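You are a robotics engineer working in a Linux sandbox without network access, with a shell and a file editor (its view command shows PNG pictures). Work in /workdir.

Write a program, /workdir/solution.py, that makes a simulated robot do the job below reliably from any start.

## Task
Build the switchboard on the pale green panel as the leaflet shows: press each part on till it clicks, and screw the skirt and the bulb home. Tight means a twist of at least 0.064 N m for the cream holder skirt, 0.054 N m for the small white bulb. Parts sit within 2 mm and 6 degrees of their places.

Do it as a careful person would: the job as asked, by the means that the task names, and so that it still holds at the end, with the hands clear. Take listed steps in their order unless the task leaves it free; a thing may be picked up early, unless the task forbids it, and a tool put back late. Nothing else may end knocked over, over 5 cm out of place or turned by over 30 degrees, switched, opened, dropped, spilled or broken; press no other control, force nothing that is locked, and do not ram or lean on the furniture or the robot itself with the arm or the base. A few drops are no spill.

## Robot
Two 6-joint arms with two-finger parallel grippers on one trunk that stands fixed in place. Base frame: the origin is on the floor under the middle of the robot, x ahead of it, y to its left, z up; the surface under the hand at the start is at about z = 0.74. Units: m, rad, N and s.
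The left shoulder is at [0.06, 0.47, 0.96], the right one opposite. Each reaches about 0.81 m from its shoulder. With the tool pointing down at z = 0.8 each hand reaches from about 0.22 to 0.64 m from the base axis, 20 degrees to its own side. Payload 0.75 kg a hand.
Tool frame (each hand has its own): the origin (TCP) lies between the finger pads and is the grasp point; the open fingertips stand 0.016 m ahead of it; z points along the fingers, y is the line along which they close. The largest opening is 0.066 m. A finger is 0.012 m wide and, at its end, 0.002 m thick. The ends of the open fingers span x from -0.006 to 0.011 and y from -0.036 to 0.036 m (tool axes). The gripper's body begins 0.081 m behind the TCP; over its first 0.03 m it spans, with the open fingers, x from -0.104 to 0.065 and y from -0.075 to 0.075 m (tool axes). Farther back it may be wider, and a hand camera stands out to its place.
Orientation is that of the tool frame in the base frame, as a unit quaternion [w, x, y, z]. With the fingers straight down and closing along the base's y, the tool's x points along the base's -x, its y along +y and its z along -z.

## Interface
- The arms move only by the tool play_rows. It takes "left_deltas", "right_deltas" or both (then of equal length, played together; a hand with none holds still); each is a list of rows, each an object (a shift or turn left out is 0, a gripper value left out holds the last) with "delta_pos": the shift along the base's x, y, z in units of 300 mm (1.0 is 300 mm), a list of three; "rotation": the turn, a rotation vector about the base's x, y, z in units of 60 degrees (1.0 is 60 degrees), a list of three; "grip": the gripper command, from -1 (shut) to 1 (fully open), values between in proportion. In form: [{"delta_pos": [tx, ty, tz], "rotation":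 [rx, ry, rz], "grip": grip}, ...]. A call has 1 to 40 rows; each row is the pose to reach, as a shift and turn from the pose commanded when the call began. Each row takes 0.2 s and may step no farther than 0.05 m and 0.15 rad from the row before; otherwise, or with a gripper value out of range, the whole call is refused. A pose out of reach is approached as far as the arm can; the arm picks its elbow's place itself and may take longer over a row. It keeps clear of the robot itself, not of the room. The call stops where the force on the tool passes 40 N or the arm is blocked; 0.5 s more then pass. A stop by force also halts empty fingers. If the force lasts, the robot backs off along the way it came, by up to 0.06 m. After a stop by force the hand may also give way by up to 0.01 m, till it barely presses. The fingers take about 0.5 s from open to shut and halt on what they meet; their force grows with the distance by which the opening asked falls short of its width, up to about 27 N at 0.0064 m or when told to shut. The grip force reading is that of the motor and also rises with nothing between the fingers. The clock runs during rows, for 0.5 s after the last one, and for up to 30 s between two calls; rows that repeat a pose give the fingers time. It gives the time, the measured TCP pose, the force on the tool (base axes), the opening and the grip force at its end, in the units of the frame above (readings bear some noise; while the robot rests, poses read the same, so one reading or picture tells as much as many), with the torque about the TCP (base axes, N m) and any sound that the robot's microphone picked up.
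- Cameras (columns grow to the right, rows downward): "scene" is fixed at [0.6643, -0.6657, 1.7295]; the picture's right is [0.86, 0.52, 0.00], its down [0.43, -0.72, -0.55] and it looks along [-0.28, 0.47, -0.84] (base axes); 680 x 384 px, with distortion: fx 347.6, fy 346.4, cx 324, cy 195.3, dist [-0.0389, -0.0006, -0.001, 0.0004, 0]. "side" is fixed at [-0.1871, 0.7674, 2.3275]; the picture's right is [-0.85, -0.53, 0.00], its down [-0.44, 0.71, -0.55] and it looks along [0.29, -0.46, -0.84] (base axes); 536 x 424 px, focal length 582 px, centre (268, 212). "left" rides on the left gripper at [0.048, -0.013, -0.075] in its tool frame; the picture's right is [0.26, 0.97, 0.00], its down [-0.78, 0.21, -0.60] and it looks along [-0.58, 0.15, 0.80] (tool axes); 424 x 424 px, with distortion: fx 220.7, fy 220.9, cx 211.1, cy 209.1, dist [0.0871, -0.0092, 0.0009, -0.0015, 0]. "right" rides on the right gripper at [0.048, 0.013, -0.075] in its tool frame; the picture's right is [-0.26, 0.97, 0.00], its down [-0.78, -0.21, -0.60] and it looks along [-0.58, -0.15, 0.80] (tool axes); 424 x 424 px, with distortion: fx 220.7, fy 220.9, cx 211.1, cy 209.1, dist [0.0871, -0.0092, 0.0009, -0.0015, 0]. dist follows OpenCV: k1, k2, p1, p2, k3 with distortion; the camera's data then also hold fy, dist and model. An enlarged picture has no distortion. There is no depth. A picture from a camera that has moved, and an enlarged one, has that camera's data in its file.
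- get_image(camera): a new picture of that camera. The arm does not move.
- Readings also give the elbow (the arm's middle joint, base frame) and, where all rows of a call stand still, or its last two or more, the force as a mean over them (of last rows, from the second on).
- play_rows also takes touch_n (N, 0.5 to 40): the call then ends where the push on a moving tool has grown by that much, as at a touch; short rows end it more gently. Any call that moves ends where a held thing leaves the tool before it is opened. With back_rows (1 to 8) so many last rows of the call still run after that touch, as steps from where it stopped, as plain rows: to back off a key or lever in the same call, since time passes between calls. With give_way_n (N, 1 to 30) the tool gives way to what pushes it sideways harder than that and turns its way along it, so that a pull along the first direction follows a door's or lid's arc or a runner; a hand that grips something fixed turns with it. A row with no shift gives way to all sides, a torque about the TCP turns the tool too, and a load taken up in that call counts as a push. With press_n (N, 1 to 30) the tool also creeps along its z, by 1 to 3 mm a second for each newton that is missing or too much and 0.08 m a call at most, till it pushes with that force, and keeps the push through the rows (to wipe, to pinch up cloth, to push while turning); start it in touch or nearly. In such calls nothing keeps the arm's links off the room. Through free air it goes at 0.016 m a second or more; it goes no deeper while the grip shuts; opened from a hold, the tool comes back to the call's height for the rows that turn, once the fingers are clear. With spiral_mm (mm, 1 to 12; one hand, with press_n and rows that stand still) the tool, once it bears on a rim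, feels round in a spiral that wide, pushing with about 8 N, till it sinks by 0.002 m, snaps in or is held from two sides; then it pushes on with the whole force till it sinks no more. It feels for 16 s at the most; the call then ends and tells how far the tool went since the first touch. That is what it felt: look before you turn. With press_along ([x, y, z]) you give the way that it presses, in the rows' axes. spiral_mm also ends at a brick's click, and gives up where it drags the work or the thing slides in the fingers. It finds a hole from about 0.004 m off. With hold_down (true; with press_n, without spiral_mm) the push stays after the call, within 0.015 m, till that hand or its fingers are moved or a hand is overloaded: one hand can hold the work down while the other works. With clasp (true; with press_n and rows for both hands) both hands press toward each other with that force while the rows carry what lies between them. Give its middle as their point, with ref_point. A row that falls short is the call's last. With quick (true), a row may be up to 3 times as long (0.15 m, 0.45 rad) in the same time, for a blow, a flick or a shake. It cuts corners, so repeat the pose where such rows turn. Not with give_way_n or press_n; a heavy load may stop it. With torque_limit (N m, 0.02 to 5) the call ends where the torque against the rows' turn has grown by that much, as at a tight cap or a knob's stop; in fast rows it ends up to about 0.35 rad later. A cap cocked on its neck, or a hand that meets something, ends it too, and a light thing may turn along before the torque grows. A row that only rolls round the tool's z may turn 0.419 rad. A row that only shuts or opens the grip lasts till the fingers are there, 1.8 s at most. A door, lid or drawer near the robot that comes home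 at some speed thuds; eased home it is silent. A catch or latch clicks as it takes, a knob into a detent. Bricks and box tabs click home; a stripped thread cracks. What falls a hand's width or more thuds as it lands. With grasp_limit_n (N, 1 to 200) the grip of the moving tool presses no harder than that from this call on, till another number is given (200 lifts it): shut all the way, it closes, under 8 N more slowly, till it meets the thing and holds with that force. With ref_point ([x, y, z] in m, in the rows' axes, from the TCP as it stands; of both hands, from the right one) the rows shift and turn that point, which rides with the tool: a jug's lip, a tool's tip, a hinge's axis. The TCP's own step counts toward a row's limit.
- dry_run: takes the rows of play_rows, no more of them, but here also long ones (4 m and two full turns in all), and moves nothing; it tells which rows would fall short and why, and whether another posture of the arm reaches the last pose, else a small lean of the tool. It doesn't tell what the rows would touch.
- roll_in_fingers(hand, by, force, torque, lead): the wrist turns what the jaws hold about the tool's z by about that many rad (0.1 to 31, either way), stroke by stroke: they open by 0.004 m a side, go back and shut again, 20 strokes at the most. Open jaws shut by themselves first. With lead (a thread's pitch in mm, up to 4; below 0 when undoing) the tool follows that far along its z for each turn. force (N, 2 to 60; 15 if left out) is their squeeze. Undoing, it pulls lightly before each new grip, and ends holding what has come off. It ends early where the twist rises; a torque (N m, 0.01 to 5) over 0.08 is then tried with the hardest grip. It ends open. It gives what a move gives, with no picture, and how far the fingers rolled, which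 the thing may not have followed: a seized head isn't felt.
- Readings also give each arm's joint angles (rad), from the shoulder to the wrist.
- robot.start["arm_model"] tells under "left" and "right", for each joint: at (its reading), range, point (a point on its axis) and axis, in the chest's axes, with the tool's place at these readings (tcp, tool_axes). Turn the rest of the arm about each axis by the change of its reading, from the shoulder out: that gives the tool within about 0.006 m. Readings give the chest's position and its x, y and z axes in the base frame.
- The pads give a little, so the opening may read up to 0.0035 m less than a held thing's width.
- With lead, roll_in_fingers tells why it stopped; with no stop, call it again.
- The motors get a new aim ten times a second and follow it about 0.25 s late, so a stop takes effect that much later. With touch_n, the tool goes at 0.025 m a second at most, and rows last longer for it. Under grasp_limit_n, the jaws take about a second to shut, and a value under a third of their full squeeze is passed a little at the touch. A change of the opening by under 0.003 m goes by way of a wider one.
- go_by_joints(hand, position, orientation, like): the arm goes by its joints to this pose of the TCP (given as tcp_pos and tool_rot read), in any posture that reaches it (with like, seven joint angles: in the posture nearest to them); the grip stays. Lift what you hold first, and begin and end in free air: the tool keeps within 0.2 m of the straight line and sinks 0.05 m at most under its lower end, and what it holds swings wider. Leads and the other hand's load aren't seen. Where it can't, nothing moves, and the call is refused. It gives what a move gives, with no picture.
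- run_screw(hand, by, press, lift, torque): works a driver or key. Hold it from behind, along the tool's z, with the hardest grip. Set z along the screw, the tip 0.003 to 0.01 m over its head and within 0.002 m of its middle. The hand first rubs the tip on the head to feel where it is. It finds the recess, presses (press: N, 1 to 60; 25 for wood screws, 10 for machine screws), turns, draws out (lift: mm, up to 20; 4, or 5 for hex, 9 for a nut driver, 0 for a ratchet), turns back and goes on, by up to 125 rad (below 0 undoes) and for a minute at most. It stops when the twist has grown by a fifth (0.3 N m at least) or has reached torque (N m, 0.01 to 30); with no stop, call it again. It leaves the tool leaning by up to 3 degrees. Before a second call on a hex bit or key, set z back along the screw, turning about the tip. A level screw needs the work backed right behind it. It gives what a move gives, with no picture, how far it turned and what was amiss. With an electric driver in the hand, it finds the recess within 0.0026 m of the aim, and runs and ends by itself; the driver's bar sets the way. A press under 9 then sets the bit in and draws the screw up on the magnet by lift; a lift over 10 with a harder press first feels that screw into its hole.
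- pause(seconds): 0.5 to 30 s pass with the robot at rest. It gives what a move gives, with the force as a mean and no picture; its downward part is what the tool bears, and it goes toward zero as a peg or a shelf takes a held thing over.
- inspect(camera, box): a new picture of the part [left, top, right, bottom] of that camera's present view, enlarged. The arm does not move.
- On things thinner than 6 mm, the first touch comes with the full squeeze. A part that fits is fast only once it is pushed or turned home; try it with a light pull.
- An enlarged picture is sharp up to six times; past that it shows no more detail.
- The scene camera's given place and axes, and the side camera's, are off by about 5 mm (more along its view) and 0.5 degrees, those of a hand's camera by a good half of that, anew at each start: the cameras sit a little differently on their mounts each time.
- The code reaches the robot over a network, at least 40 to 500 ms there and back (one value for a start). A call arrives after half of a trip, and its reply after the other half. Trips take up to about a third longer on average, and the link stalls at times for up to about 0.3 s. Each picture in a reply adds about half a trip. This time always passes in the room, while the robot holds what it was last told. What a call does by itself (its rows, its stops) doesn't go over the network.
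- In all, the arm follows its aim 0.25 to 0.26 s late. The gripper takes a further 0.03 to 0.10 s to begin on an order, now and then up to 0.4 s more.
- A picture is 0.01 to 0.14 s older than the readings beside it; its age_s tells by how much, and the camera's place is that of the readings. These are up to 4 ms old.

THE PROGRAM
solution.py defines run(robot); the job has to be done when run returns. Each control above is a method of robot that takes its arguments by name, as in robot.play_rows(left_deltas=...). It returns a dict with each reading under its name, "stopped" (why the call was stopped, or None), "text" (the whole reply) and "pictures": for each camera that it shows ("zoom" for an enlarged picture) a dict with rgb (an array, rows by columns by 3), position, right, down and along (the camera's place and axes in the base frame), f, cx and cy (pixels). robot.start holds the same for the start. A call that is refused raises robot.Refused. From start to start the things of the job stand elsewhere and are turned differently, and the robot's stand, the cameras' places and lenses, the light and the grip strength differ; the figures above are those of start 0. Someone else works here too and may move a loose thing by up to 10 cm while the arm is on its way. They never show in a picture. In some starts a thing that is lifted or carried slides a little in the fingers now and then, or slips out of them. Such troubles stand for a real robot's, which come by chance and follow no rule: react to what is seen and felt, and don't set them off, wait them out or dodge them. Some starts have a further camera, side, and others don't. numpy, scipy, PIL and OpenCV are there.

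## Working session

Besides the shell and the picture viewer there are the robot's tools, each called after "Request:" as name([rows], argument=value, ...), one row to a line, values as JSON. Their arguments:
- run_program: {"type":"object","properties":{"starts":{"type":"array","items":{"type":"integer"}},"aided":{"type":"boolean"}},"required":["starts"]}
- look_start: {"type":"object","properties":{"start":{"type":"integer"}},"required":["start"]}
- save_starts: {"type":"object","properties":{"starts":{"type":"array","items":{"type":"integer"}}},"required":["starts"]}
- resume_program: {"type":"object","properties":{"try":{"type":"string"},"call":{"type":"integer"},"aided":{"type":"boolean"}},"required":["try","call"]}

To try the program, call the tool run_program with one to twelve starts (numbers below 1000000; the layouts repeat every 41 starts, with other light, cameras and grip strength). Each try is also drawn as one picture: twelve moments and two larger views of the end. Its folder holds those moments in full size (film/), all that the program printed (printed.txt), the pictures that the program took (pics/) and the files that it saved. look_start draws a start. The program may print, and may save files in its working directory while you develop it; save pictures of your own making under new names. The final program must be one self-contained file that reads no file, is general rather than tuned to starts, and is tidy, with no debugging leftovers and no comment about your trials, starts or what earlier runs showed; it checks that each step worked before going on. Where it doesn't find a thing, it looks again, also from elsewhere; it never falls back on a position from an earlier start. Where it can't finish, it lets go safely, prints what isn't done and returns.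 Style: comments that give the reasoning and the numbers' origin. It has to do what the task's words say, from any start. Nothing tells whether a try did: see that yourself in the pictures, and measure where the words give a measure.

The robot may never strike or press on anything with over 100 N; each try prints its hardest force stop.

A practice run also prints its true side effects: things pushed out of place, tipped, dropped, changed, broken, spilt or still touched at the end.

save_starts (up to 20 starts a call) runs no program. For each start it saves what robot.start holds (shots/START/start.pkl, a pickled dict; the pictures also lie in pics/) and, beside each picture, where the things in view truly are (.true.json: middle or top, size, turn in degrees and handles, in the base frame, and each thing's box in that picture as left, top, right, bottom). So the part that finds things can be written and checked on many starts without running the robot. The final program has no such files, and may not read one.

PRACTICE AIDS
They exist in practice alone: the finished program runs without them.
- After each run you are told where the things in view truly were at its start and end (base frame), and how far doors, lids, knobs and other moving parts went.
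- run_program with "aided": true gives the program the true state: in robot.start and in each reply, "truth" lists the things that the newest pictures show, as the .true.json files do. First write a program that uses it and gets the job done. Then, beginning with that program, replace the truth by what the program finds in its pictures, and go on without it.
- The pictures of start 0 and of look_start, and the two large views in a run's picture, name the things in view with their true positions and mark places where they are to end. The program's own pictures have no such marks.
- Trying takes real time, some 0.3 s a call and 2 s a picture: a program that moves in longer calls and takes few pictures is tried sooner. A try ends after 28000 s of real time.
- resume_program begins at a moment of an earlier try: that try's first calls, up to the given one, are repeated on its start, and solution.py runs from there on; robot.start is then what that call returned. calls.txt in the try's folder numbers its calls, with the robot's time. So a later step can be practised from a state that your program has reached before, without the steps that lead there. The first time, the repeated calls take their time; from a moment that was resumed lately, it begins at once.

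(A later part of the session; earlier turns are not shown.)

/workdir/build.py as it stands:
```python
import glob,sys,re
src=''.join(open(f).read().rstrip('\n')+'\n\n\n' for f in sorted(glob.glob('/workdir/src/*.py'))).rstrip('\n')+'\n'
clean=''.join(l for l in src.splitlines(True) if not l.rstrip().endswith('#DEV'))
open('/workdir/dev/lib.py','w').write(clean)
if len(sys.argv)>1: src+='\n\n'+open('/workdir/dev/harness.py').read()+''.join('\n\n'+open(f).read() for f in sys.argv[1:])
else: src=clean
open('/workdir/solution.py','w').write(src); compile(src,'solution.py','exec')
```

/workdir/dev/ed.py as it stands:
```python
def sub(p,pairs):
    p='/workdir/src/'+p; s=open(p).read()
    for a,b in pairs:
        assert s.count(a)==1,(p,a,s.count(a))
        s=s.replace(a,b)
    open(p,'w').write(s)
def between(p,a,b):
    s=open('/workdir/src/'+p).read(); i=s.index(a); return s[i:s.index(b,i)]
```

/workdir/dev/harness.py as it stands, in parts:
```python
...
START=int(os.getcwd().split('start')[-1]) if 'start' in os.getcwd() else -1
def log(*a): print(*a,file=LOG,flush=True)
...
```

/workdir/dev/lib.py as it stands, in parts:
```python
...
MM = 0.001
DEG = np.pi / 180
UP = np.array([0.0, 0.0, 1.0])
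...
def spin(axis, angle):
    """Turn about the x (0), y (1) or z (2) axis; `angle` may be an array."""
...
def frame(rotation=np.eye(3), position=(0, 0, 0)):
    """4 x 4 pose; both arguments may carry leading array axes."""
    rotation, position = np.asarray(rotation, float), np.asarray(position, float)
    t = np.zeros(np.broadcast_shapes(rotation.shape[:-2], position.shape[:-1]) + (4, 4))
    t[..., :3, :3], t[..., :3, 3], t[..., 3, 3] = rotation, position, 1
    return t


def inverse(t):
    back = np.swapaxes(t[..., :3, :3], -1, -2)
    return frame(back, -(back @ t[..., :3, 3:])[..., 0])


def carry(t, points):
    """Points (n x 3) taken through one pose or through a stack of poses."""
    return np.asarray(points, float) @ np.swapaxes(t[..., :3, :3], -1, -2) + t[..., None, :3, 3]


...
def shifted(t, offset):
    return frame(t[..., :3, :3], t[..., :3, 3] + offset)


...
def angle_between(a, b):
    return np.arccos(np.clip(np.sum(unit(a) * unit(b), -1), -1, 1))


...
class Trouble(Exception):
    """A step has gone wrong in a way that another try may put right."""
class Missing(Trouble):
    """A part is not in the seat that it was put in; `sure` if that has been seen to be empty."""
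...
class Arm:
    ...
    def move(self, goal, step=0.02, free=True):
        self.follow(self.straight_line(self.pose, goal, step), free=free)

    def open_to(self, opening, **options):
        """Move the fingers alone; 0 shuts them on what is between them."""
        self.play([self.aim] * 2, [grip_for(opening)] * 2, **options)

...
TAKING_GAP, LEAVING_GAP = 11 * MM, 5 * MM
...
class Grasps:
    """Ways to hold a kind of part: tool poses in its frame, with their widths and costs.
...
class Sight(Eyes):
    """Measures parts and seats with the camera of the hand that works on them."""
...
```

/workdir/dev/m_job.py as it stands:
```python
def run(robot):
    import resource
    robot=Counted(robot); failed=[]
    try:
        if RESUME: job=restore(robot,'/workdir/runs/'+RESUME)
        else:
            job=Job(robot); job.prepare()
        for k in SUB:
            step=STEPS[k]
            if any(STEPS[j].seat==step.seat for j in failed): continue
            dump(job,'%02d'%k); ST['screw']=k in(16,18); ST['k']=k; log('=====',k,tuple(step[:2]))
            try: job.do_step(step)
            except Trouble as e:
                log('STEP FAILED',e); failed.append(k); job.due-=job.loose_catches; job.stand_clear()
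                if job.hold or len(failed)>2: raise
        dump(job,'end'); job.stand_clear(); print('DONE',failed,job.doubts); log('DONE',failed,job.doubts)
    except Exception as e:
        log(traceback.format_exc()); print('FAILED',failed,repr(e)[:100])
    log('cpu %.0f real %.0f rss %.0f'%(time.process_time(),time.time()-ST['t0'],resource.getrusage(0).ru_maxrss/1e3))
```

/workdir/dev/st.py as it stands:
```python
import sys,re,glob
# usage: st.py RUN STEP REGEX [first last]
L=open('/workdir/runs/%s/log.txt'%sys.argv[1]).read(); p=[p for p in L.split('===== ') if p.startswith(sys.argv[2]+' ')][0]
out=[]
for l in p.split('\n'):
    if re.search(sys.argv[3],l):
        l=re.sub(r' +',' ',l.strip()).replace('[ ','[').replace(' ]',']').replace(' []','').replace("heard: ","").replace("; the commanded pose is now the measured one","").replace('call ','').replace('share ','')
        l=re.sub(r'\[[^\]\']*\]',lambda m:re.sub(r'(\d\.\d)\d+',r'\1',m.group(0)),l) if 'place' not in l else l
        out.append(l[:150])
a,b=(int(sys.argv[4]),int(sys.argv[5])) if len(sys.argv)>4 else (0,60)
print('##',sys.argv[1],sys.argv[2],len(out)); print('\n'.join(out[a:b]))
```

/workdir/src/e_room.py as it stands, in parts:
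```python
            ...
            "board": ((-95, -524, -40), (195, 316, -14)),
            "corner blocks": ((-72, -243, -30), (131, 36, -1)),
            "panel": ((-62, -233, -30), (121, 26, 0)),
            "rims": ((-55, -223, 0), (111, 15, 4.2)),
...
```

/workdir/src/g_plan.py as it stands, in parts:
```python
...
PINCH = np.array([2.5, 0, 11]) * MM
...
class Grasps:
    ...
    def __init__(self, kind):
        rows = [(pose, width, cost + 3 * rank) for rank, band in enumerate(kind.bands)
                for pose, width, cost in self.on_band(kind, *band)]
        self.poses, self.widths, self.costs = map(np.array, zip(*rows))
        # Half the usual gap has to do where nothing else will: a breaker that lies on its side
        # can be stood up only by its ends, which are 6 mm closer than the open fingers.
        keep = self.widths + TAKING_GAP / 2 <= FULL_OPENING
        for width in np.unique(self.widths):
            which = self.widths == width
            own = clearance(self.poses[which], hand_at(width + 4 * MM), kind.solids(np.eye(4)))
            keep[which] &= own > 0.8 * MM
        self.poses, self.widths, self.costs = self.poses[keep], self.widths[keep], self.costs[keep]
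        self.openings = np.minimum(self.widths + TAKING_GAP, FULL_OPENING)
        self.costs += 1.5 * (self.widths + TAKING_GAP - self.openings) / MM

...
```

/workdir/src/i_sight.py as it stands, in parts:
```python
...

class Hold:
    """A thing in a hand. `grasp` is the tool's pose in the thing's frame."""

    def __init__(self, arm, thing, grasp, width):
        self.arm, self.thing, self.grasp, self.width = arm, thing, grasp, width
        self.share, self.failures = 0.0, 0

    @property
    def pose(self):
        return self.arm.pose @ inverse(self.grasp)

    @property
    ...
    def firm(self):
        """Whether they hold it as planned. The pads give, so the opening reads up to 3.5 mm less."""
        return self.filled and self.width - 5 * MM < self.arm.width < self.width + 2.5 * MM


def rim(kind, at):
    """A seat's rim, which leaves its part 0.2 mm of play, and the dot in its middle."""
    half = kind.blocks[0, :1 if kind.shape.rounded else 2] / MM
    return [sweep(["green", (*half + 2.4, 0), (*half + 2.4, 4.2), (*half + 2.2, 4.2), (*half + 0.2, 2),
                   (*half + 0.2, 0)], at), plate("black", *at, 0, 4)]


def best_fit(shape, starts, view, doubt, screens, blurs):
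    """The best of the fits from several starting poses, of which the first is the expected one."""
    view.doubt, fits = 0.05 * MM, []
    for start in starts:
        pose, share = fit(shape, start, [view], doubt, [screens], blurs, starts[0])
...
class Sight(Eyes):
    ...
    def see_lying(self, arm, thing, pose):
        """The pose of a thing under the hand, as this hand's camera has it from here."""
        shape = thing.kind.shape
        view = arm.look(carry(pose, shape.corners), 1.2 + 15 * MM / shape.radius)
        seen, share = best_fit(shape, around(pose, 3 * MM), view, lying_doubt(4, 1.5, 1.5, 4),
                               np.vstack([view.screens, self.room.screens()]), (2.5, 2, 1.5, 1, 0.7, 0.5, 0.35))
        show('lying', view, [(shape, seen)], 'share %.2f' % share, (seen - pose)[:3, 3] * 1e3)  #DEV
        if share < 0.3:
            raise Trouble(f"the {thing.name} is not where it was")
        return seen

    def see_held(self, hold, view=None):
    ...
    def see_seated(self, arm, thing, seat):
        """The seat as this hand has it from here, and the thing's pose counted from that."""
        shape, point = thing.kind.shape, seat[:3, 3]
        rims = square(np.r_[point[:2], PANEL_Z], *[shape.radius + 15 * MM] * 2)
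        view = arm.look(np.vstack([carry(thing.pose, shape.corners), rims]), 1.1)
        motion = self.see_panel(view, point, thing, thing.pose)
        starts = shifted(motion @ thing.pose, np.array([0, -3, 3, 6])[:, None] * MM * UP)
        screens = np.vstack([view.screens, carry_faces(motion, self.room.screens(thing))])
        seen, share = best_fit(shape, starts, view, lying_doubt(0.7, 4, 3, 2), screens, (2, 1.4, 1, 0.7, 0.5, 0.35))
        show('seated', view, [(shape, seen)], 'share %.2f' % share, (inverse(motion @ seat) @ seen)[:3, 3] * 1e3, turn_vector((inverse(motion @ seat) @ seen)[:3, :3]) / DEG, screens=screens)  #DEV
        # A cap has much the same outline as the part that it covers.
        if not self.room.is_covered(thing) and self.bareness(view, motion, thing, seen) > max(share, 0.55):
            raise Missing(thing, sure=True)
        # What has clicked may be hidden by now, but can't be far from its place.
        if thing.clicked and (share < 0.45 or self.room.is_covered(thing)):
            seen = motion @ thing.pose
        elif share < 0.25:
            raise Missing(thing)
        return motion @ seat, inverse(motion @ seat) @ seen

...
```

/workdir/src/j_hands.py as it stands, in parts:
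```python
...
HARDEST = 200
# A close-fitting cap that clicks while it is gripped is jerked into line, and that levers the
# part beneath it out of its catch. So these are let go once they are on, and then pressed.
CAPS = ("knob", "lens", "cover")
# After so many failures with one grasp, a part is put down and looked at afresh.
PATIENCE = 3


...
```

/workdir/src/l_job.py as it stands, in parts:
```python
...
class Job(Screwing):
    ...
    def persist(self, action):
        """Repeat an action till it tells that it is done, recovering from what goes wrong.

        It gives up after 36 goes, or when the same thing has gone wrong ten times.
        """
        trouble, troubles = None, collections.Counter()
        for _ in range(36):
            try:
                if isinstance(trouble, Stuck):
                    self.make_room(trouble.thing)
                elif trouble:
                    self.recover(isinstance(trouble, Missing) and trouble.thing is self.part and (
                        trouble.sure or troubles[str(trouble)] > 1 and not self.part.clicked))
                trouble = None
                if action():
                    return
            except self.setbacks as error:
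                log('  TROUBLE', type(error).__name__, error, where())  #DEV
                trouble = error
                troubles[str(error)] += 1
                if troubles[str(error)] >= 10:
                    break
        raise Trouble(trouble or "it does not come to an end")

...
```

View /workdir/view/a.png

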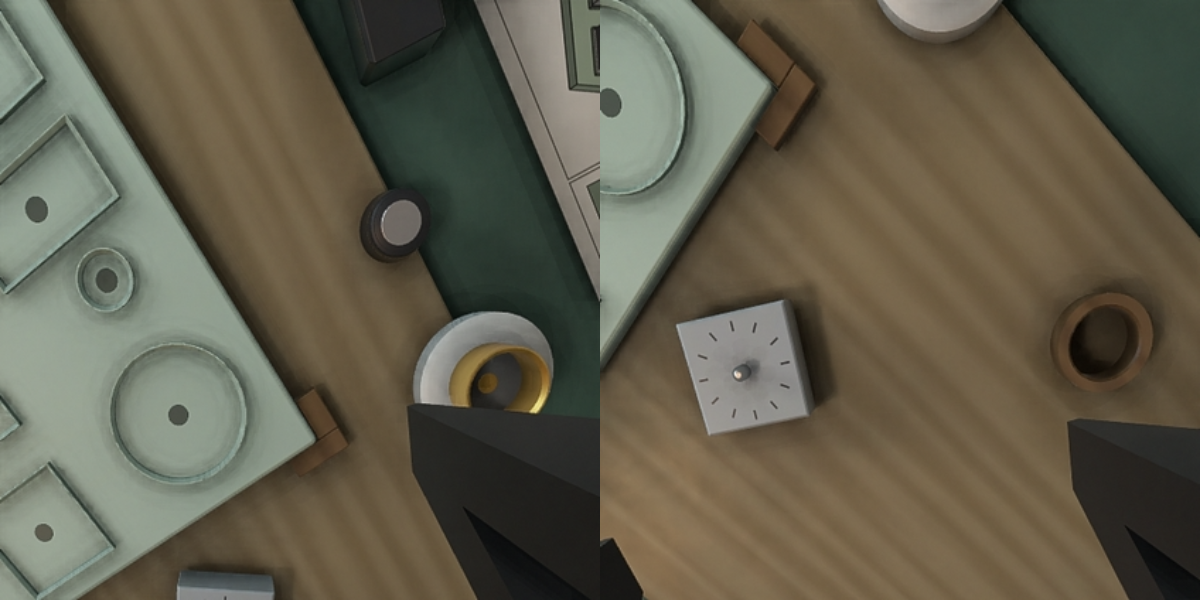

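```bash
cd /workdir && cat > /tmp/e4.py <<'EOF'
exec(open('/workdir/dev/ed.py').read())
sub('e_room.py',[('''            "corner blocks": ((-72, -243, -30), (131, 36, -1)),
''','''            **{f"corner block {k}": ((x, y, -30), (x + 36, y + 36, -1))
               for k, (x, y) in enumerate(itertools.product((-72, 95), (-243, 0)))},
''')])
sub('g_plan.py',[('self.costs += 1.5 * (self.widths','self.costs += 3 * (self.widths')])
consts='''# A close-fitting cap that clicks while it is gripped is jerked into line, and that levers the
# part beneath it out of its catch. So these are let go once they are on, and then pressed.
CAPS = ("knob", "lens", "cover")
# After so many failures with one grasp, a part is put down and looked at afresh.
PATIENCE = 3
'''
sub('j_hands.py',[(consts,'')])
sub('i_sight.py',[('class Hold:\n',consts+'\n\nclass Hold:\n'),
('''        self.share, self.failures = 0.0, 0
''','''        self.first_opening, self.share, self.failures = arm.width, 0.0, 0
'''),
('''self.arm.width < self.width + 2.5 * MM
''','''self.arm.width < self.width + 2.5 * MM

    @property
    def narrowed(self):
        """Whether the fingers have closed on a thinner piece of it since they took it."""
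        return self.arm.width < min(self.width, self.first_opening) - 5 * MM

    def hang_by_top(self):
        """Take the thing to have slid down as far as it can, so that it is not rammed into anything."""
        top = carry(self.pose, self.thing.kind.shape.corners)[:, 2].max()
        slide = top - carry(self.arm.pose, PINCH[None])[0, 2]
        self.grasp, self.width = inverse(shifted(self.pose, -slide * UP)) @ self.arm.pose, self.arm.width
        self.failures += PATIENCE
'''),
('''        if share < 0.3:
            raise Trouble(f"the {hold.thing.name} is not in the fingers as it should be")
        hold.grasp, hold.share = inverse(seen) @ view.tool, share
''','''        if share < 0.45 and hold.narrowed:
            hold.hang_by_top()
            raise Trouble(f"the {hold.thing.name} has slipped down between the fingers")
        if share < 0.3:
            raise Trouble(f"the {hold.thing.name} is not in the fingers as it should be")
        axis, hold.grasp, hold.share = hold.grasp[2, :3], inverse(seen) @ view.tool, share
        # A cap shows little of its tilt, and is let go before a click can prove the fit right.
        # One that seems to have swivelled far goes back to the table, which levels it.
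        if hold.thing.name in CAPS and not hold.thing.seated and angle_between(axis, hold.grasp[2, :3]) > 10 * DEG:
            hold.failures = max(hold.failures, PATIENCE - 1)
            raise Trouble(f"the {hold.thing.name} seems to have swivelled in the fingers")
'''),
('''        elif share < 0.25:
            raise Missing(thing)
''','''        # A cap that lies askew must not be pressed: it would wedge its neighbours out of their seats.
        elif share < (0.35 if thing.name in CAPS else 0.25) or (seen - motion @ seat)[2, 3] < -6 * MM:
            raise Missing(thing)
''')])
sub('l_job.py',[('''                trouble = error
''','''                print(f"Setback: {error}.")
                trouble = error
''')])
EOF
python3 /tmp/e4.py; python3 build.py; python3 dev/lint.py | head -2; grep -n "DEAF" -B3 -A6 dev/harness.py | cut -c1-200; grep -n "== state" runs/035_start214/log.txt | head -1;  grep -n "== state 13" runs/035_start218/log.txt
```

```text
2710 lines; over 120: []
328             # a move shows only the edge it has run along.
28-        def f(**k):
29-            if time.time()-ST['t0']>globals().get('CAP',3300): raise SystemError('dev time cap')
30-            out=getattr(s.r,n)(**k); ST['calls']+=1; ST['t']=out.get('time',ST['t'])
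31:            if 'snap' in out['text'] and ST.get('k') in DEAF.get(START,[]):
32:                DEAF[START].remove(ST['k']); out['text']=out['text'].replace('snap','',1); log('  !! DEAF')
33-            if out.get('stopped') or 'heard' in out['text']: log('  !! call',ST['calls'],where(),extra(out))
34-            if n=='inspect' and out.get('truth'):
35-                T=[t for t in out['truth'] if any(k in t['name'] for k in ('bulb','skirt','holder'))]
36-                if ST.get('screw'): log('      TRUTH',' | '.join('%s z%.1f..%.1f yaw %s tilt %s'%(t['name'].split()[-1],*np.array(t.get('foot_top_z',[0,0]))*1e3,t.get('yaw'),t.get('tilt')) for t in
37-            return out
38-        return f
18:== state 00 call 136 t 273 real 481
394:== state 13 call 620 t 1222 real 1920
```

```bash
cd /workdir && grep -n "START" dev/harness.py | head -3 | cut -c1-200; cat > dev/cfg_inj.py <<'EOF'
RESUME=None; CAP=900; DEAF={}
SUB=[0] if START in (214,1,81) else [11,13]
if START==214:
    _gi=Grasps.__init__
    def gi(s,k):
        _gi(s,k); s.costs-=1.5*(s.widths+TAKING_GAP-s.openings)/MM
    Grasps.__init__=gi
_sh=Sight.see_held; INJ=[0]
def sh(job,hold,view=None):
    arm=hold.arm
    if START==1 and hold.thing.name=='breaker' and not INJ[0]:
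        INJ[0]=1; log('  INJECT lever'); z=carry(hold.grasp,PINCH[None])[0,2]
        arm.move(shifted(arm.pose,-25*MM*UP),0.005); arm.open_to(45*MM); arm.move(shifted(arm.pose,(41*MM-z)*UP),0.005); arm.open_to(0); arm.move(shifted(arm.pose,10*MM*UP),0.005)
    if hold.thing.name=='lens' and view is not None and not INJ[0]:
        INJ[0]=1; log('  INJECT swivel')
        hold.grasp=hold.grasp@frame(spin(1,(29 if START%2 else -29)*DEG),PINCH)@frame(position=-PINCH)
        if START>=218:
            hold.failures=PATIENCE; raise Trouble('injected')
    return _sh(job,hold,view)
Sight.see_held=sh
EOF
python3 build.py dev/cfg_inj.py dev/m_job.py
```

```text
4:START=int(os.getcwd().split('start')[-1]) if 'start' in os.getcwd() else -1
31:            if 'snap' in out['text'] and ST.get('k') in DEAF.get(START,[]):
32:                DEAF[START].remove(ST['k']); out['text']=out['text'].replace('snap','',1); log('  !! DEAF')
```

Request:
run_program(starts=[214,1,81,218,219,2])

```text
start 214: the program ran to its end; ended at 360 s after 181 calls; force stops 0; side effects: none; picture: runs/036_start214/film.png
truly, at the start (base frame, m): black circuit breaker middle [0.722, 0.238, 0.761], turned -16.0 degrees; white fuse base middle [0.489, 0.349, 0.758], turned -88.0 degrees; white fuse carrier middle [0.392, 0.451, 0.753], turned -108.0 degrees; brown fuse base middle [0.598, 0.032, 0.758], turned 148.0 degrees; brown fuse carrier middle [0.361, 0.167, 0.762], turned 160.0 degrees; cream light switch middle [0.523, 0.446, 0.752], turned 81.0 degrees; cream light switch middle [0.674, 0.315, 0.752], turned -92.0 degrees; cream light switch middle [0.323, 0.293, 0.761], turned -15.0 degrees; rubber cable bush middle [0.51, 0.315, 0.757], turned 89.0 degrees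; rubber cable bush middle [0.308, 0.402, 0.746], turned -138.0 degrees; pilot lamp body middle [0.442, 0.191, 0.761], turned 81.0 degrees; red lamp lens middle [0.557, 0.361, 0.757], turned -54.0 degrees; grey fan regulator middle [0.297, -0.239, 0.762], turned -1.0 degrees; black regulator knob middle [0.403, -0.206, 0.757], turned 98.0 degrees; outlet contact base middle [0.486, -0.214, 0.759], turned 28.0 degrees; white outlet cover middle [0.598, -0.161, 0.755], turned -43.0 degrees
truly, at the end (base frame, m): black circuit breaker middle [0.488, 0.075, 0.785], turned 90.0 degrees; white fuse base middle [0.489, 0.349, 0.758], turned -88.0 degrees; white fuse carrier middle [0.392, 0.451, 0.753], turned -108.0 degrees; brown fuse base middle [0.265, 0.051, 0.749], turned 16.0 degrees; brown fuse carrier middle [0.361, 0.167, 0.762], turned 160.0 degrees; cream light switch middle [0.523, 0.446, 0.752], turned 81.0 degrees; cream light switch middle [0.674, 0.315, 0.752], turned -92.0 degrees; cream light switch middle [0.323, 0.293, 0.761], turned -16.0 degrees; rubber cable bush middle [0.51, 0.315, 0.757], turned 89.0 degrees; rubber cable bush middle [0.308, 0.402, 0.746], turned -138.0 degrees; pilot lamp body middle [0.442, 0.191, 0.761], turned 81.0 degrees; red lamp lens middle [0.557, 0.361, 0.757], turned -54.0 degrees; grey fan regulator middle [0.297, -0.239, 0.762], turned -1.0 degrees; black regulator knob middle [0.403, -0.206, 0.757], turned 98.0 degrees; outlet contact base middle [0.486, -0.214, 0.759], turned 28.0 degrees; white outlet cover middle [0.598, -0.161, 0.755], turned -43.0 degrees
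DONE [] {}

start 1: the program ran to its end; ended at 275 s after 154 calls; force stops 0; side effects: none; picture: runs/036_start1/film.png
truly, at the start (base frame, m): black circuit breaker middle [0.612, 0.213, 0.769], turned -52.0 degrees; white fuse base middle [0.669, 0.349, 0.749], turned 154.0 degrees; white fuse carrier middle [0.638, 0.485, 0.751], turned -158.0 degrees; brown fuse base middle [0.525, 0.543, 0.749], turned 110.0 degrees; brown fuse carrier middle [0.515, 0.35, 0.762], turned 172.0 degrees; cream light switch middle [0.574, 0.382, 0.761], turned -61.0 degrees; cream light switch middle [0.408, 0.575, 0.752], turned 56.0 degrees; cream light switch middle [0.333, 0.416, 0.761], turned -179.0 degrees; rubber cable bush middle [0.295, 0.292, 0.748], turned 128.0 degrees; rubber cable bush middle [0.473, 0.233, 0.757], turned 91.0 degrees; pilot lamp body middle [0.285, 0.393, 0.752], turned 76.0 degrees; red lamp lens middle [0.421, 0.277, 0.757], turned 27.0 degrees; grey fan regulator middle [0.365, -0.158, 0.766], turned -80.0 degrees; black regulator knob middle [0.454, -0.301, 0.757], turned 113.0 degrees; outlet contact base middle [0.572, -0.115, 0.759], turned -73.0 degrees; white outlet cover middle [0.571, -0.257, 0.755], turned -62.0 degrees
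truly, at the end (base frame, m): black circuit breaker middle [0.488, 0.175, 0.785], turned -90.0 degrees; white fuse base middle [0.669, 0.349, 0.749], turned 154.0 degrees; white fuse carrier middle [0.638, 0.485, 0.751], turned -158.0 degrees; brown fuse base middle [0.525, 0.543, 0.749], turned 110.0 degrees; brown fuse carrier middle [0.515, 0.35, 0.762], turned 172.0 degrees; cream light switch middle [0.574, 0.382, 0.761], turned -61.0 degrees; cream light switch middle [0.408, 0.575, 0.752], turned 56.0 degrees; cream light switch middle [0.333, 0.416, 0.761], turned -179.0 degrees; rubber cable bush middle [0.295, 0.292, 0.748], turned 128.0 degrees; rubber cable bush middle [0.473, 0.233, 0.757], turned 91.0 degrees; pilot lamp body middle [0.285, 0.393, 0.752], turned 76.0 degrees; red lamp lens middle [0.421, 0.277, 0.757], turned 27.0 degrees; grey fan regulator middle [0.365, -0.158, 0.766], turned -80.0 degrees; black regulator knob middle [0.454, -0.301, 0.757], turned 113.0 degrees; outlet contact base middle [0.572, -0.115, 0.759], turned -73.0 degrees; white outlet cover middle [0.571, -0.257, 0.755], turned -63.0 degrees
DONE [] {}

start 81: the program ran to its end; ended at 337 s after 164 calls; force stops 0; side effects: none; picture: runs/036_start81/film.png
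truly, at the start (base frame, m): black circuit breaker middle [0.64, -0.078, 0.757], turned -12.0 degrees; white fuse base middle [0.363, 0.417, 0.749], turned 18.0 degrees; white fuse carrier middle [0.297, 0.298, 0.758], turned -86.0 degrees; brown fuse base middle [0.651, 0.236, 0.749], turned -117.0 degrees; brown fuse carrier middle [0.376, 0.138, 0.762], turned -63.0 degrees; cream light switch middle [0.293, 0.237, 0.752], turned -3.0 degrees; cream light switch middle [0.397, 0.369, 0.752], turned -49.0 degrees; cream light switch middle [0.621, 0.171, 0.752], turned 8.0 degrees; rubber cable bush middle [0.586, 0.019, 0.757], turned -139.0 degrees; rubber cable bush middle [0.581, 0.342, 0.757], turned -170.0 degrees; pilot lamp body middle [0.493, 0.134, 0.761], turned -94.0 degrees; red lamp lens middle [0.521, 0.308, 0.757], turned -82.0 degrees; grey fan regulator middle [0.447, -0.256, 0.766], turned -38.0 degrees; black regulator knob middle [0.6, -0.151, 0.757], turned -68.0 degrees; outlet contact base middle [0.48, -0.541, 0.75], turned -149.0 degrees; white outlet cover middle [0.32, -0.516, 0.751], turned 14.0 degrees
truly, at the end (base frame, m): black circuit breaker middle [0.487, 0.025, 0.785], turned 90.0 degrees; white fuse base middle [0.363, 0.417, 0.749], turned 18.0 degrees; white fuse carrier middle [0.297, 0.298, 0.758], turned -86.0 degrees; brown fuse base middle [0.651, 0.236, 0.749], turned -117.0 degrees; brown fuse carrier middle [0.376, 0.138, 0.762], turned -62.0 degrees; cream light switch middle [0.293, 0.237, 0.752], turned -3.0 degrees; cream light switch middle [0.397, 0.369, 0.752], turned -49.0 degrees; cream light switch middle [0.621, 0.171, 0.752], turned 8.0 degrees; rubber cable bush middle [0.586, 0.019, 0.757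], turned -139.0 degrees; rubber cable bush middle [0.581, 0.342, 0.757], turned -170.0 degrees; pilot lamp body middle [0.493, 0.134, 0.761], turned -94.0 degrees; red lamp lens middle [0.521, 0.308, 0.757], turned -82.0 degrees; grey fan regulator middle [0.447, -0.256, 0.766], turned -38.0 degrees; black regulator knob middle [0.6, -0.151, 0.757], turned -68.0 degrees; outlet contact base middle [0.48, -0.541, 0.75], turned -149.0 degrees; white outlet cover middle [0.32, -0.516, 0.751], turned 14.0 degrees
DONE [] {}

start 218: the program ran to its end; ended at 558 s after 264 calls; force stops 0; side effects: none; picture: runs/036_start218/film.png
truly, at the start (base frame, m): black circuit breaker middle [0.591, -0.182, 0.77], turned 101.0 degrees; white fuse base middle [0.399, 0.25, 0.758], turned 127.0 degrees; white fuse carrier middle [0.634, -0.029, 0.751], turned -153.0 degrees; brown fuse base middle [0.627, 0.093, 0.749], turned 3.0 degrees; brown fuse carrier middle [0.316, 0.255, 0.762], turned -61.0 degrees; cream light switch middle [0.328, 0.071, 0.761], turned 149.0 degrees; cream light switch middle [0.426, 0.367, 0.752], turned -68.0 degrees; cream light switch middle [0.42, 0.091, 0.761], turned -117.0 degrees; rubber cable bush middle [0.272, -0.117, 0.748], turned 38.0 degrees; rubber cable bush middle [0.497, 0.125, 0.757], turned -164.0 degrees; pilot lamp body middle [0.419, 0.313, 0.749], turned 90.0 degrees; red lamp lens middle [0.557, 0.195, 0.757], turned -51.0 degrees; grey fan regulator middle [0.603, -0.249, 0.766], turned 130.0 degrees; black regulator knob middle [0.514, -0.414, 0.757], turned 34.0 degrees; outlet contact base middle [0.582, -0.336, 0.759], turned 34.0 degrees; white outlet cover middle [0.445, -0.397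, 0.755], turned -35.0 degrees
truly, at the end (base frame, m): black circuit breaker middle [0.591, -0.182, 0.77], turned 101.0 degrees; white fuse base middle [0.399, 0.25, 0.758], turned 127.0 degrees; white fuse carrier middle [0.482, -0.479, 0.76], turned 89.0 degrees; brown fuse base middle [0.627, 0.093, 0.749], turned 3.0 degrees; brown fuse carrier middle [0.316, 0.255, 0.762], turned -61.0 degrees; cream light switch middle [0.328, 0.071, 0.761], turned 149.0 degrees; cream light switch middle [0.426, 0.367, 0.752], turned -68.0 degrees; cream light switch middle [0.42, 0.091, 0.761], turned -117.0 degrees; rubber cable bush middle [0.272, -0.117, 0.748], turned 38.0 degrees; rubber cable bush middle [0.497, 0.125, 0.757], turned -164.0 degrees; pilot lamp body middle [0.495, -0.152, 0.776], turned -44.0 degrees; red lamp lens middle [0.495, -0.152, 0.789], turned -88.0 degrees; grey fan regulator middle [0.603, -0.249, 0.766], turned 130.0 degrees; black regulator knob middle [0.514, -0.414, 0.757], turned 34.0 degrees; outlet contact base middle [0.582, -0.336, 0.759], turned 34.0 degrees; white outlet cover middle [0.445, -0.397, 0.755], turned -35.0 degrees
Setback: injected.
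DONE [] {}

start 219: the program ran to its end; ended at 526 s after 253 calls; force stops 0; side effects: none; picture: runs/036_start219/film.png
truly, at the start (base frame, m): black circuit breaker middle [0.601, 0.217, 0.77], turned -90.0 degrees; white fuse base middle [0.496, 0.49, 0.749], turned -95.0 degrees; white fuse carrier middle [0.652, 0.3, 0.762], turned -83.0 degrees; brown fuse base middle [0.401, 0.412, 0.758], turned 155.0 degrees; brown fuse carrier middle [0.547, 0.387, 0.762], turned 162.0 degrees; cream light switch middle [0.497, 0.209, 0.761], turned 13.0 degrees; cream light switch middle [0.575, 0.313, 0.761], turned 49.0 degrees; cream light switch middle [0.464, 0.405, 0.761], turned 171.0 degrees; rubber cable bush middle [0.346, 0.351, 0.748], turned -36.0 degrees; rubber cable bush middle [0.611, 0.069, 0.757], turned -47.0 degrees; pilot lamp body middle [0.367, 0.179, 0.761], turned 29.0 degrees; red lamp lens middle [0.418, 0.478, 0.748], turned 89.0 degrees; grey fan regulator middle [0.498, -0.287, 0.766], turned 148.0 degrees; black regulator knob middle [0.318, -0.189, 0.748], turned -177.0 degrees; outlet contact base middle [0.354, -0.428, 0.75], turned 30.0 degrees; white outlet cover middle [0.666, -0.27, 0.752], turned -161.0 degrees
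truly, at the end (base frame, m): black circuit breaker middle [0.601, 0.217, 0.77], turned -90.0 degrees; white fuse base middle [0.496, 0.49, 0.749], turned -95.0 degrees; white fuse carrier middle [0.652, 0.3, 0.762], turned -83.0 degrees; brown fuse base middle [0.401, 0.412, 0.758], turned 155.0 degrees; brown fuse carrier middle [0.547, 0.387, 0.762], turned 162.0 degrees; cream light switch middle [0.497, 0.209, 0.761], turned 13.0 degrees; cream light switch middle [0.575, 0.313, 0.761], turned 49.0 degrees; cream light switch middle [0.464, 0.405, 0.761], turned 171.0 degrees; rubber cable bush middle [0.346, 0.351, 0.748], turned -36.0 degrees; rubber cable bush middle [0.419, 0.301, 0.757], turned 172.0 degrees; pilot lamp body middle [0.545, -0.002, 0.776], turned 89.0 degrees; red lamp lens middle [0.545, -0.002, 0.789], turned -177.0 degrees; grey fan regulator middle [0.498, -0.287, 0.766], turned 148.0 degrees; black regulator knob middle [0.318, -0.189, 0.748], turned -177.0 degrees; outlet contact base middle [0.354, -0.428, 0.75], turned 30.0 degrees; white outlet cover middle [0.666, -0.27, 0.752], turned -161.0 degrees
Setback: injected.
DONE [] {}

start 2: the program ran to its end; ended at 638 s after 280 calls; force stops 0; side effects: none; picture: runs/036_start2/film.png
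truly, at the start (base frame, m): black circuit breaker middle [0.554, 0.108, 0.77], turned 147.0 degrees; white fuse base middle [0.45, 0.099, 0.758], turned -64.0 degrees; white fuse carrier middle [0.556, 0.309, 0.758], turned 176.0 degrees; brown fuse base middle [0.621, 0.272, 0.758], turned -143.0 degrees; brown fuse carrier middle [0.35, 0.208, 0.753], turned -12.0 degrees; cream light switch middle [0.346, -0.142, 0.752], turned 177.0 degrees; cream light switch middle [0.619, -0.038, 0.761], turned 47.0 degrees; cream light switch middle [0.353, 0.275, 0.758], turned 143.0 degrees; rubber cable bush middle [0.348, 0.33, 0.748], turned 100.0 degrees; rubber cable bush middle [0.348, -0.018, 0.746], turned 108.0 degrees; pilot lamp body middle [0.614, 0.19, 0.761], turned 73.0 degrees; red lamp lens middle [0.419, 0.228, 0.757], turned 165.0 degrees; grey fan regulator middle [0.528, -0.486, 0.766], turned -62.0 degrees; black regulator knob middle [0.622, -0.232, 0.757], turned -9.0 degrees; outlet contact base middle [0.389, -0.428, 0.759], turned 135.0 degrees; white outlet cover middle [0.778, -0.442, 0.746], turned 126.0 degrees
truly, at the end (base frame, m): black circuit breaker middle [0.554, 0.108, 0.77], turned 147.0 degrees; white fuse base middle [0.45, 0.099, 0.758], turned -64.0 degrees; white fuse carrier middle [0.556, 0.309, 0.758], turned 176.0 degrees; brown fuse base middle [0.621, 0.272, 0.758], turned -143.0 degrees; brown fuse carrier middle [0.35, 0.208, 0.753], turned -12.0 degrees; cream light switch middle [0.346, -0.142, 0.752], turned 177.0 degrees; cream light switch middle [0.468, -0.327, 0.761], turned -119.0 degrees; cream light switch middle [0.353, 0.275, 0.758], turned 143.0 degrees; rubber cable bush middle [0.348, 0.33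, 0.748], turned 100.0 degrees; rubber cable bush middle [0.348, -0.018, 0.746], turned 108.0 degrees; pilot lamp body middle [0.545, -0.152, 0.776], turned 9.0 degrees; red lamp lens middle [0.545, -0.152, 0.789], turned 30.0 degrees; grey fan regulator middle [0.528, -0.486, 0.766], turned -62.0 degrees; black regulator knob middle [0.622, -0.232, 0.757], turned -9.0 degrees; outlet contact base middle [0.389, -0.428, 0.759], turned 135.0 degrees; white outlet cover middle [0.462, -0.397, 0.755], turned 6.0 degrees
Setback: the cover seems to have swivelled in the fingers.
Setback: the lens seems to have swivelled in the fingers.
DONE [] {}
```

```bash
cd /workdir && for s in 214 1; do python3 dev/st.py 036_start$s 0 'plan|held|INJ|TROU|wide|shut|place|!!' 0 14; done; grep -h "plan \|_held\|TROUBLE\|place:\|_see " runs/036_start2/log.txt | cut -c1-130 | head -16; for s in 218 219; do python3 dev/st.py 036_start$s 13 '_see |INJ|down' 0 8; done
```

```text
## 036_start214 0 11
plan left total 19.5 pinch [0. 0. 14.7] lean 45 in part 45 w 60 open 66
shut 59.1
010_held 0.55 w 59.1 [-0.9 -0.2 1.5] [-0.0 1.0 -0.1]
place: direct 10.4 via 8.2 (7.3) drop 0 [0.38 0.26 0.75] up 1.0
011_held 0.55 w 59.1 [0.0 -0.0 -0.1] [0.3 0.7 0.2]
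plan left total 1.3 pinch [0. 0. 14.7] lean 8 in part 8 w 32 open 43
shut 31.1
015_held 0.59 w 31.1 [1.1 -0.1 0.6] [-0.4 -0.2 -0.0]
016_held 0.60 w 31.1 [-0.3 -0.1 5.6] [0.7 1.6 0.0]
018_held 0.58 w 31.1 [-0.1 -0.0 0.1] [0.1 -0.0 0.0]
!! 176 fetch>press_on>slide_in>steer ['snap']
## 036_start1 0 8
plan left total 21.6 pinch [0. 0. 14.7] lean 25 in part 30 w 60 open 66
shut 59.7
INJECT lever
005_held 0.69 w 59.7 [-0.7 0.5 0.0] [0.4 -0.9 -0.0]
place: direct 5.4 via 7.1 (6.7) drop 0 [0.27 0.08 0.74] up 1.0
006_held 0.69 w 59.7 [-0.0 -0.0 -0.0] [-0.2 -0.1 -0.0]
008_held 0.69 w 59.7 [0.0 -0.0 -0.0] [0.0 -0.3 0.0]
!! 148 fetch>press_on>press ['snap']
    002_see switch 0 q0.80 (620 -42)
  plan right total 13.0  pinch [ 0.  0. 15.] lean 38 in part 38 w 44 open 55
    005_held share 0.61 w 42.9 [-0.22  0.66  1.79] [ 0.15  0.74 -0.08]
  place: direct inf via 8.8 (8.2) drop 0 [ 0.47 -0.33  0.75] up 1.0
    006_held share 0.66 w 42.9 [-0.17 -0.09  0.19] [ 0.45 -0.51  0.08]
    007_see cover 0 q0.83 (775 -447)
  plan right total 41.9 ROUGH inf pinch [ 0.06 -0.    9.99] lean 45 in part 45 w 44 open 60
    010_held share 0.49 w 43.5 [-2.3   0.13 -1.08] [ 0.29 11.57  1.01]
  TROUBLE Trouble the cover seems to have swivelled in the fingers clear_spot>pick_up>take>sh>see_held
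  place: direct inf via 16.1 (6.7) drop 3 [ 0.46 -0.4   0.75] up 1.0
    011_see 
    013_see lamp body 0 q0.82 (617 187)
  plan left total 7.9  pinch [ 0.   0.  10.5] lean 23 in part 23 w 18 open 29
    016_held share 0.75 w 16.5 [-0.26  0.04 -0.01] [-0.13  0.25  0.04]
  place: direct inf via 7.4 (6.9) drop 0 [ 0.32 -0.07  0.74] up 1.0
    017_held share 0.68 w 16.5 [-0.06  0.    0.15] [ 0.13  0.12 -0.06]
## 036_start218 13 6
022_see lens 3 q0.90 (557 201)
down [-0.0 -0.5 -1.5] [2.5 -4.9 6.1]
027_see lens 0 q0.93 (273 -1)
INJECT swivel
down [-0.4 -0.1 2.8] [-19.4 -6.3 10.9]
032_see lens 0 q0.85 (460 -310)
## 036_start219 13 4
022_see lens 0 q0.90 (424 475)
INJECT swivel
down [0.0 -0.5 2.9] [-11.4 16. 13.8]
027_see lens 0 q0.91 (315 105)
```

```bash
cd /workdir && cat > dev/cfg_inj.py <<'EOF'
RESUME=None; CAP=700; DEAF={}
SUB={0:[0],5:[10],12:[0]}[START]
_sh=Sight.see_held; INJ=[0]
def sh(job,hold,view=None):
    arm=hold.arm
    if ST.get('k') is not None and not INJ[0]:
        INJ[0]=1; log('  INJECT top'); z=carry(hold.grasp,PINCH[None])[0,2]
        arm.move(shifted(arm.pose,-25*MM*UP),0.005); arm.open_to(66*MM); arm.move(shifted(arm.pose,(hold.thing.kind.shape.high[2]-(10 if START==12 else 2)*MM-z)*UP),0.005); arm.open_to(0); arm.move(shifted(arm.pose,10*MM*UP),0.005)
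    return _sh(job,hold,view)
Sight.see_held=sh
EOF
python3 build.py dev/cfg_inj.py dev/m_job.py
```

```text
(no output)
```

Request:
run_program(starts=[0,5,12])

```text
start 0: the program ran to its end; ended at 363 s after 177 calls; force stops 0; side effects: none; picture: runs/037_start0/film.png
truly, at the start (base frame, m): black circuit breaker middle [0.453, 0.325, 0.761], turned 171.0 degrees; white fuse base middle [0.517, 0.093, 0.758], turned 111.0 degrees; white fuse carrier middle [0.558, 0.234, 0.762], turned 137.0 degrees; brown fuse base middle [0.626, 0.149, 0.755], turned 118.0 degrees; brown fuse carrier middle [0.521, 0.173, 0.762], turned 170.0 degrees; cream light switch middle [0.618, -0.129, 0.758], turned 110.0 degrees; cream light switch middle [0.323, 0.069, 0.761], turned -112.0 degrees; cream light switch middle [0.43, 0.037, 0.761], turned 161.0 degrees; rubber cable bush middle [0.292, 0.309, 0.748], turned 177.0 degrees; rubber cable bush middle [0.385, 0.263, 0.748], turned 73.0 degrees; pilot lamp body middle [0.637, 0.074, 0.752], turned -161.0 degrees; red lamp lens middle [0.42, 0.266, 0.748], turned -18.0 degrees; grey fan regulator middle [0.301, -0.304, 0.763], turned -82.0 degrees; black regulator knob middle [0.497, -0.379, 0.757], turned -52.0 degrees; outlet contact base middle [0.369, -0.514, 0.759], turned -109.0 degrees; white outlet cover middle [0.498, -0.55, 0.755], turned -111.0 degrees
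truly, at the end (base frame, m): black circuit breaker middle [0.488, -0.074, 0.785], turned -90.0 degrees; white fuse base middle [0.517, 0.093, 0.758], turned 111.0 degrees; white fuse carrier middle [0.558, 0.234, 0.762], turned 137.0 degrees; brown fuse base middle [0.626, 0.149, 0.755], turned 117.0 degrees; brown fuse carrier middle [0.521, 0.173, 0.762], turned 169.0 degrees; cream light switch middle [0.618, -0.129, 0.758], turned 110.0 degrees; cream light switch middle [0.323, 0.069, 0.761], turned -112.0 degrees; cream light switch middle [0.43, 0.037, 0.761], turned 161.0 degrees; rubber cable bush middle [0.292, 0.309, 0.748], turned 177.0 degrees; rubber cable bush middle [0.385, 0.263, 0.748], turned 73.0 degrees; pilot lamp body middle [0.637, 0.074, 0.752], turned -161.0 degrees; red lamp lens middle [0.42, 0.266, 0.748], turned -18.0 degrees; grey fan regulator middle [0.301, -0.304, 0.763], turned -82.0 degrees; black regulator knob middle [0.497, -0.379, 0.757], turned -52.0 degrees; outlet contact base middle [0.369, -0.514, 0.759], turned -109.0 degrees; white outlet cover middle [0.498, -0.55, 0.755], turned -111.0 degrees
Setback: the breaker has slipped down between the fingers.
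DONE [] {}

start 5: the program ran to its end; ended at 327 s after 169 calls; force stops 0; side effects: none; picture: runs/037_start5/film.png
truly, at the start (base frame, m): black circuit breaker middle [0.348, 0.194, 0.77], turned 160.0 degrees; white fuse base middle [0.296, 0.165, 0.749], turned -1.0 degrees; white fuse carrier middle [0.482, 0.21, 0.762], turned 149.0 degrees; brown fuse base middle [0.571, 0.34, 0.758], turned -153.0 degrees; brown fuse carrier middle [0.295, 0.394, 0.753], turned -11.0 degrees; cream light switch middle [0.425, 0.445, 0.752], turned -147.0 degrees; cream light switch middle [0.407, 0.17, 0.761], turned 157.0 degrees; cream light switch middle [0.435, 0.269, 0.761], turned -115.0 degrees; rubber cable bush middle [0.388, 0.39, 0.757], turned 126.0 degrees; rubber cable bush middle [0.524, 0.195, 0.757], turned 74.0 degrees; pilot lamp body middle [0.619, 0.133, 0.749], turned -95.0 degrees; red lamp lens middle [0.267, 0.098, 0.749], turned -100.0 degrees; grey fan regulator middle [0.369, -0.387, 0.766], turned -66.0 degrees; black regulator knob middle [0.304, -0.42, 0.753], turned 0.0 degrees; outlet contact base middle [0.46, -0.326, 0.759], turned 97.0 degrees; white outlet cover middle [0.618, -0.15, 0.752], turned -177.0 degrees
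truly, at the end (base frame, m): black circuit breaker middle [0.348, 0.194, 0.77], turned 160.0 degrees; white fuse base middle [0.296, 0.165, 0.749], turned -1.0 degrees; white fuse carrier middle [0.482, 0.21, 0.762], turned 149.0 degrees; brown fuse base middle [0.571, 0.34, 0.758], turned -153.0 degrees; brown fuse carrier middle [0.295, 0.394, 0.753], turned -11.0 degrees; cream light switch middle [0.425, 0.445, 0.752], turned -147.0 degrees; cream light switch middle [0.407, 0.17, 0.761], turned 157.0 degrees; cream light switch middle [0.435, 0.269, 0.761], turned -115.0 degrees; rubber cable bush middle [0.388, 0.39, 0.757], turned 126.0 degrees; rubber cable bush middle [0.524, 0.195, 0.757], turned 74.0 degrees; pilot lamp body middle [0.619, 0.133, 0.749], turned -95.0 degrees; red lamp lens middle [0.267, 0.098, 0.749], turned -100.0 degrees; grey fan regulator middle [0.404, -0.05, 0.78], turned 90.0 degrees; black regulator knob middle [0.304, -0.42, 0.753], turned 0.0 degrees; outlet contact base middle [0.464, -0.325, 0.759], turned 94.0 degrees; white outlet cover middle [0.618, -0.15, 0.752], turned -177.0 degrees
Setback: the regulator has left the fingers.
DONE [] {}

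start 12: the program ran to its end; ended at 342 s after 148 calls; force stops 0; side effects: none; picture: runs/037_start12/film.png
truly, at the start (base frame, m): black circuit breaker middle [0.359, 0.265, 0.77], turned -49.0 degrees; white fuse base middle [0.425, 0.444, 0.749], turned 120.0 degrees; white fuse carrier middle [0.287, 0.177, 0.753], turned -177.0 degrees; brown fuse base middle [0.337, 0.46, 0.749], turned -169.0 degrees; brown fuse carrier middle [0.541, 0.176, 0.762], turned -61.0 degrees; cream light switch middle [0.69, 0.303, 0.752], turned -172.0 degrees; cream light switch middle [0.621, 0.266, 0.757], turned -123.0 degrees; cream light switch middle [0.344, 0.329, 0.761], turned 83.0 degrees; rubber cable bush middle [0.283, 0.111, 0.748], turned 159.0 degrees; rubber cable bush middle [0.476, 0.202, 0.757], turned 40.0 degrees; pilot lamp body middle [0.632, 0.443, 0.752], turned 107.0 degrees; red lamp lens middle [0.562, 0.394, 0.757], turned -178.0 degrees; grey fan regulator middle [0.389, -0.286, 0.766], turned -87.0 degrees; black regulator knob middle [0.33, -0.291, 0.757], turned -70.0 degrees; outlet contact base middle [0.438, -0.509, 0.75], turned 82.0 degrees; white outlet cover middle [0.403, -0.437, 0.755], turned -2.0 degrees
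truly, at the end (base frame, m): black circuit breaker middle [0.488, 0.075, 0.785], turned 90.0 degrees; white fuse base middle [0.425, 0.444, 0.749], turned 120.0 degrees; white fuse carrier middle [0.287, 0.177, 0.753], turned -177.0 degrees; brown fuse base middle [0.337, 0.46, 0.749], turned -169.0 degrees; brown fuse carrier middle [0.541, 0.176, 0.762], turned -61.0 degrees; cream light switch middle [0.69, 0.303, 0.752], turned -172.0 degrees; cream light switch middle [0.621, 0.266, 0.757], turned -123.0 degrees; cream light switch middle [0.344, 0.329, 0.761], turned 83.0 degrees; rubber cable bush middle [0.283, 0.111, 0.748], turned 159.0 degrees; rubber cable bush middle [0.476, 0.202, 0.757], turned 40.0 degrees; pilot lamp body middle [0.632, 0.443, 0.752], turned 107.0 degrees; red lamp lens middle [0.562, 0.394, 0.757], turned -178.0 degrees; grey fan regulator middle [0.389, -0.286, 0.766], turned -88.0 degrees; black regulator knob middle [0.33, -0.291, 0.757], turned -70.0 degrees; outlet contact base middle [0.438, -0.509, 0.75], turned 82.0 degrees; white outlet cover middle [0.403, -0.437, 0.755], turned -2.0 degrees
DONE [] {}
```

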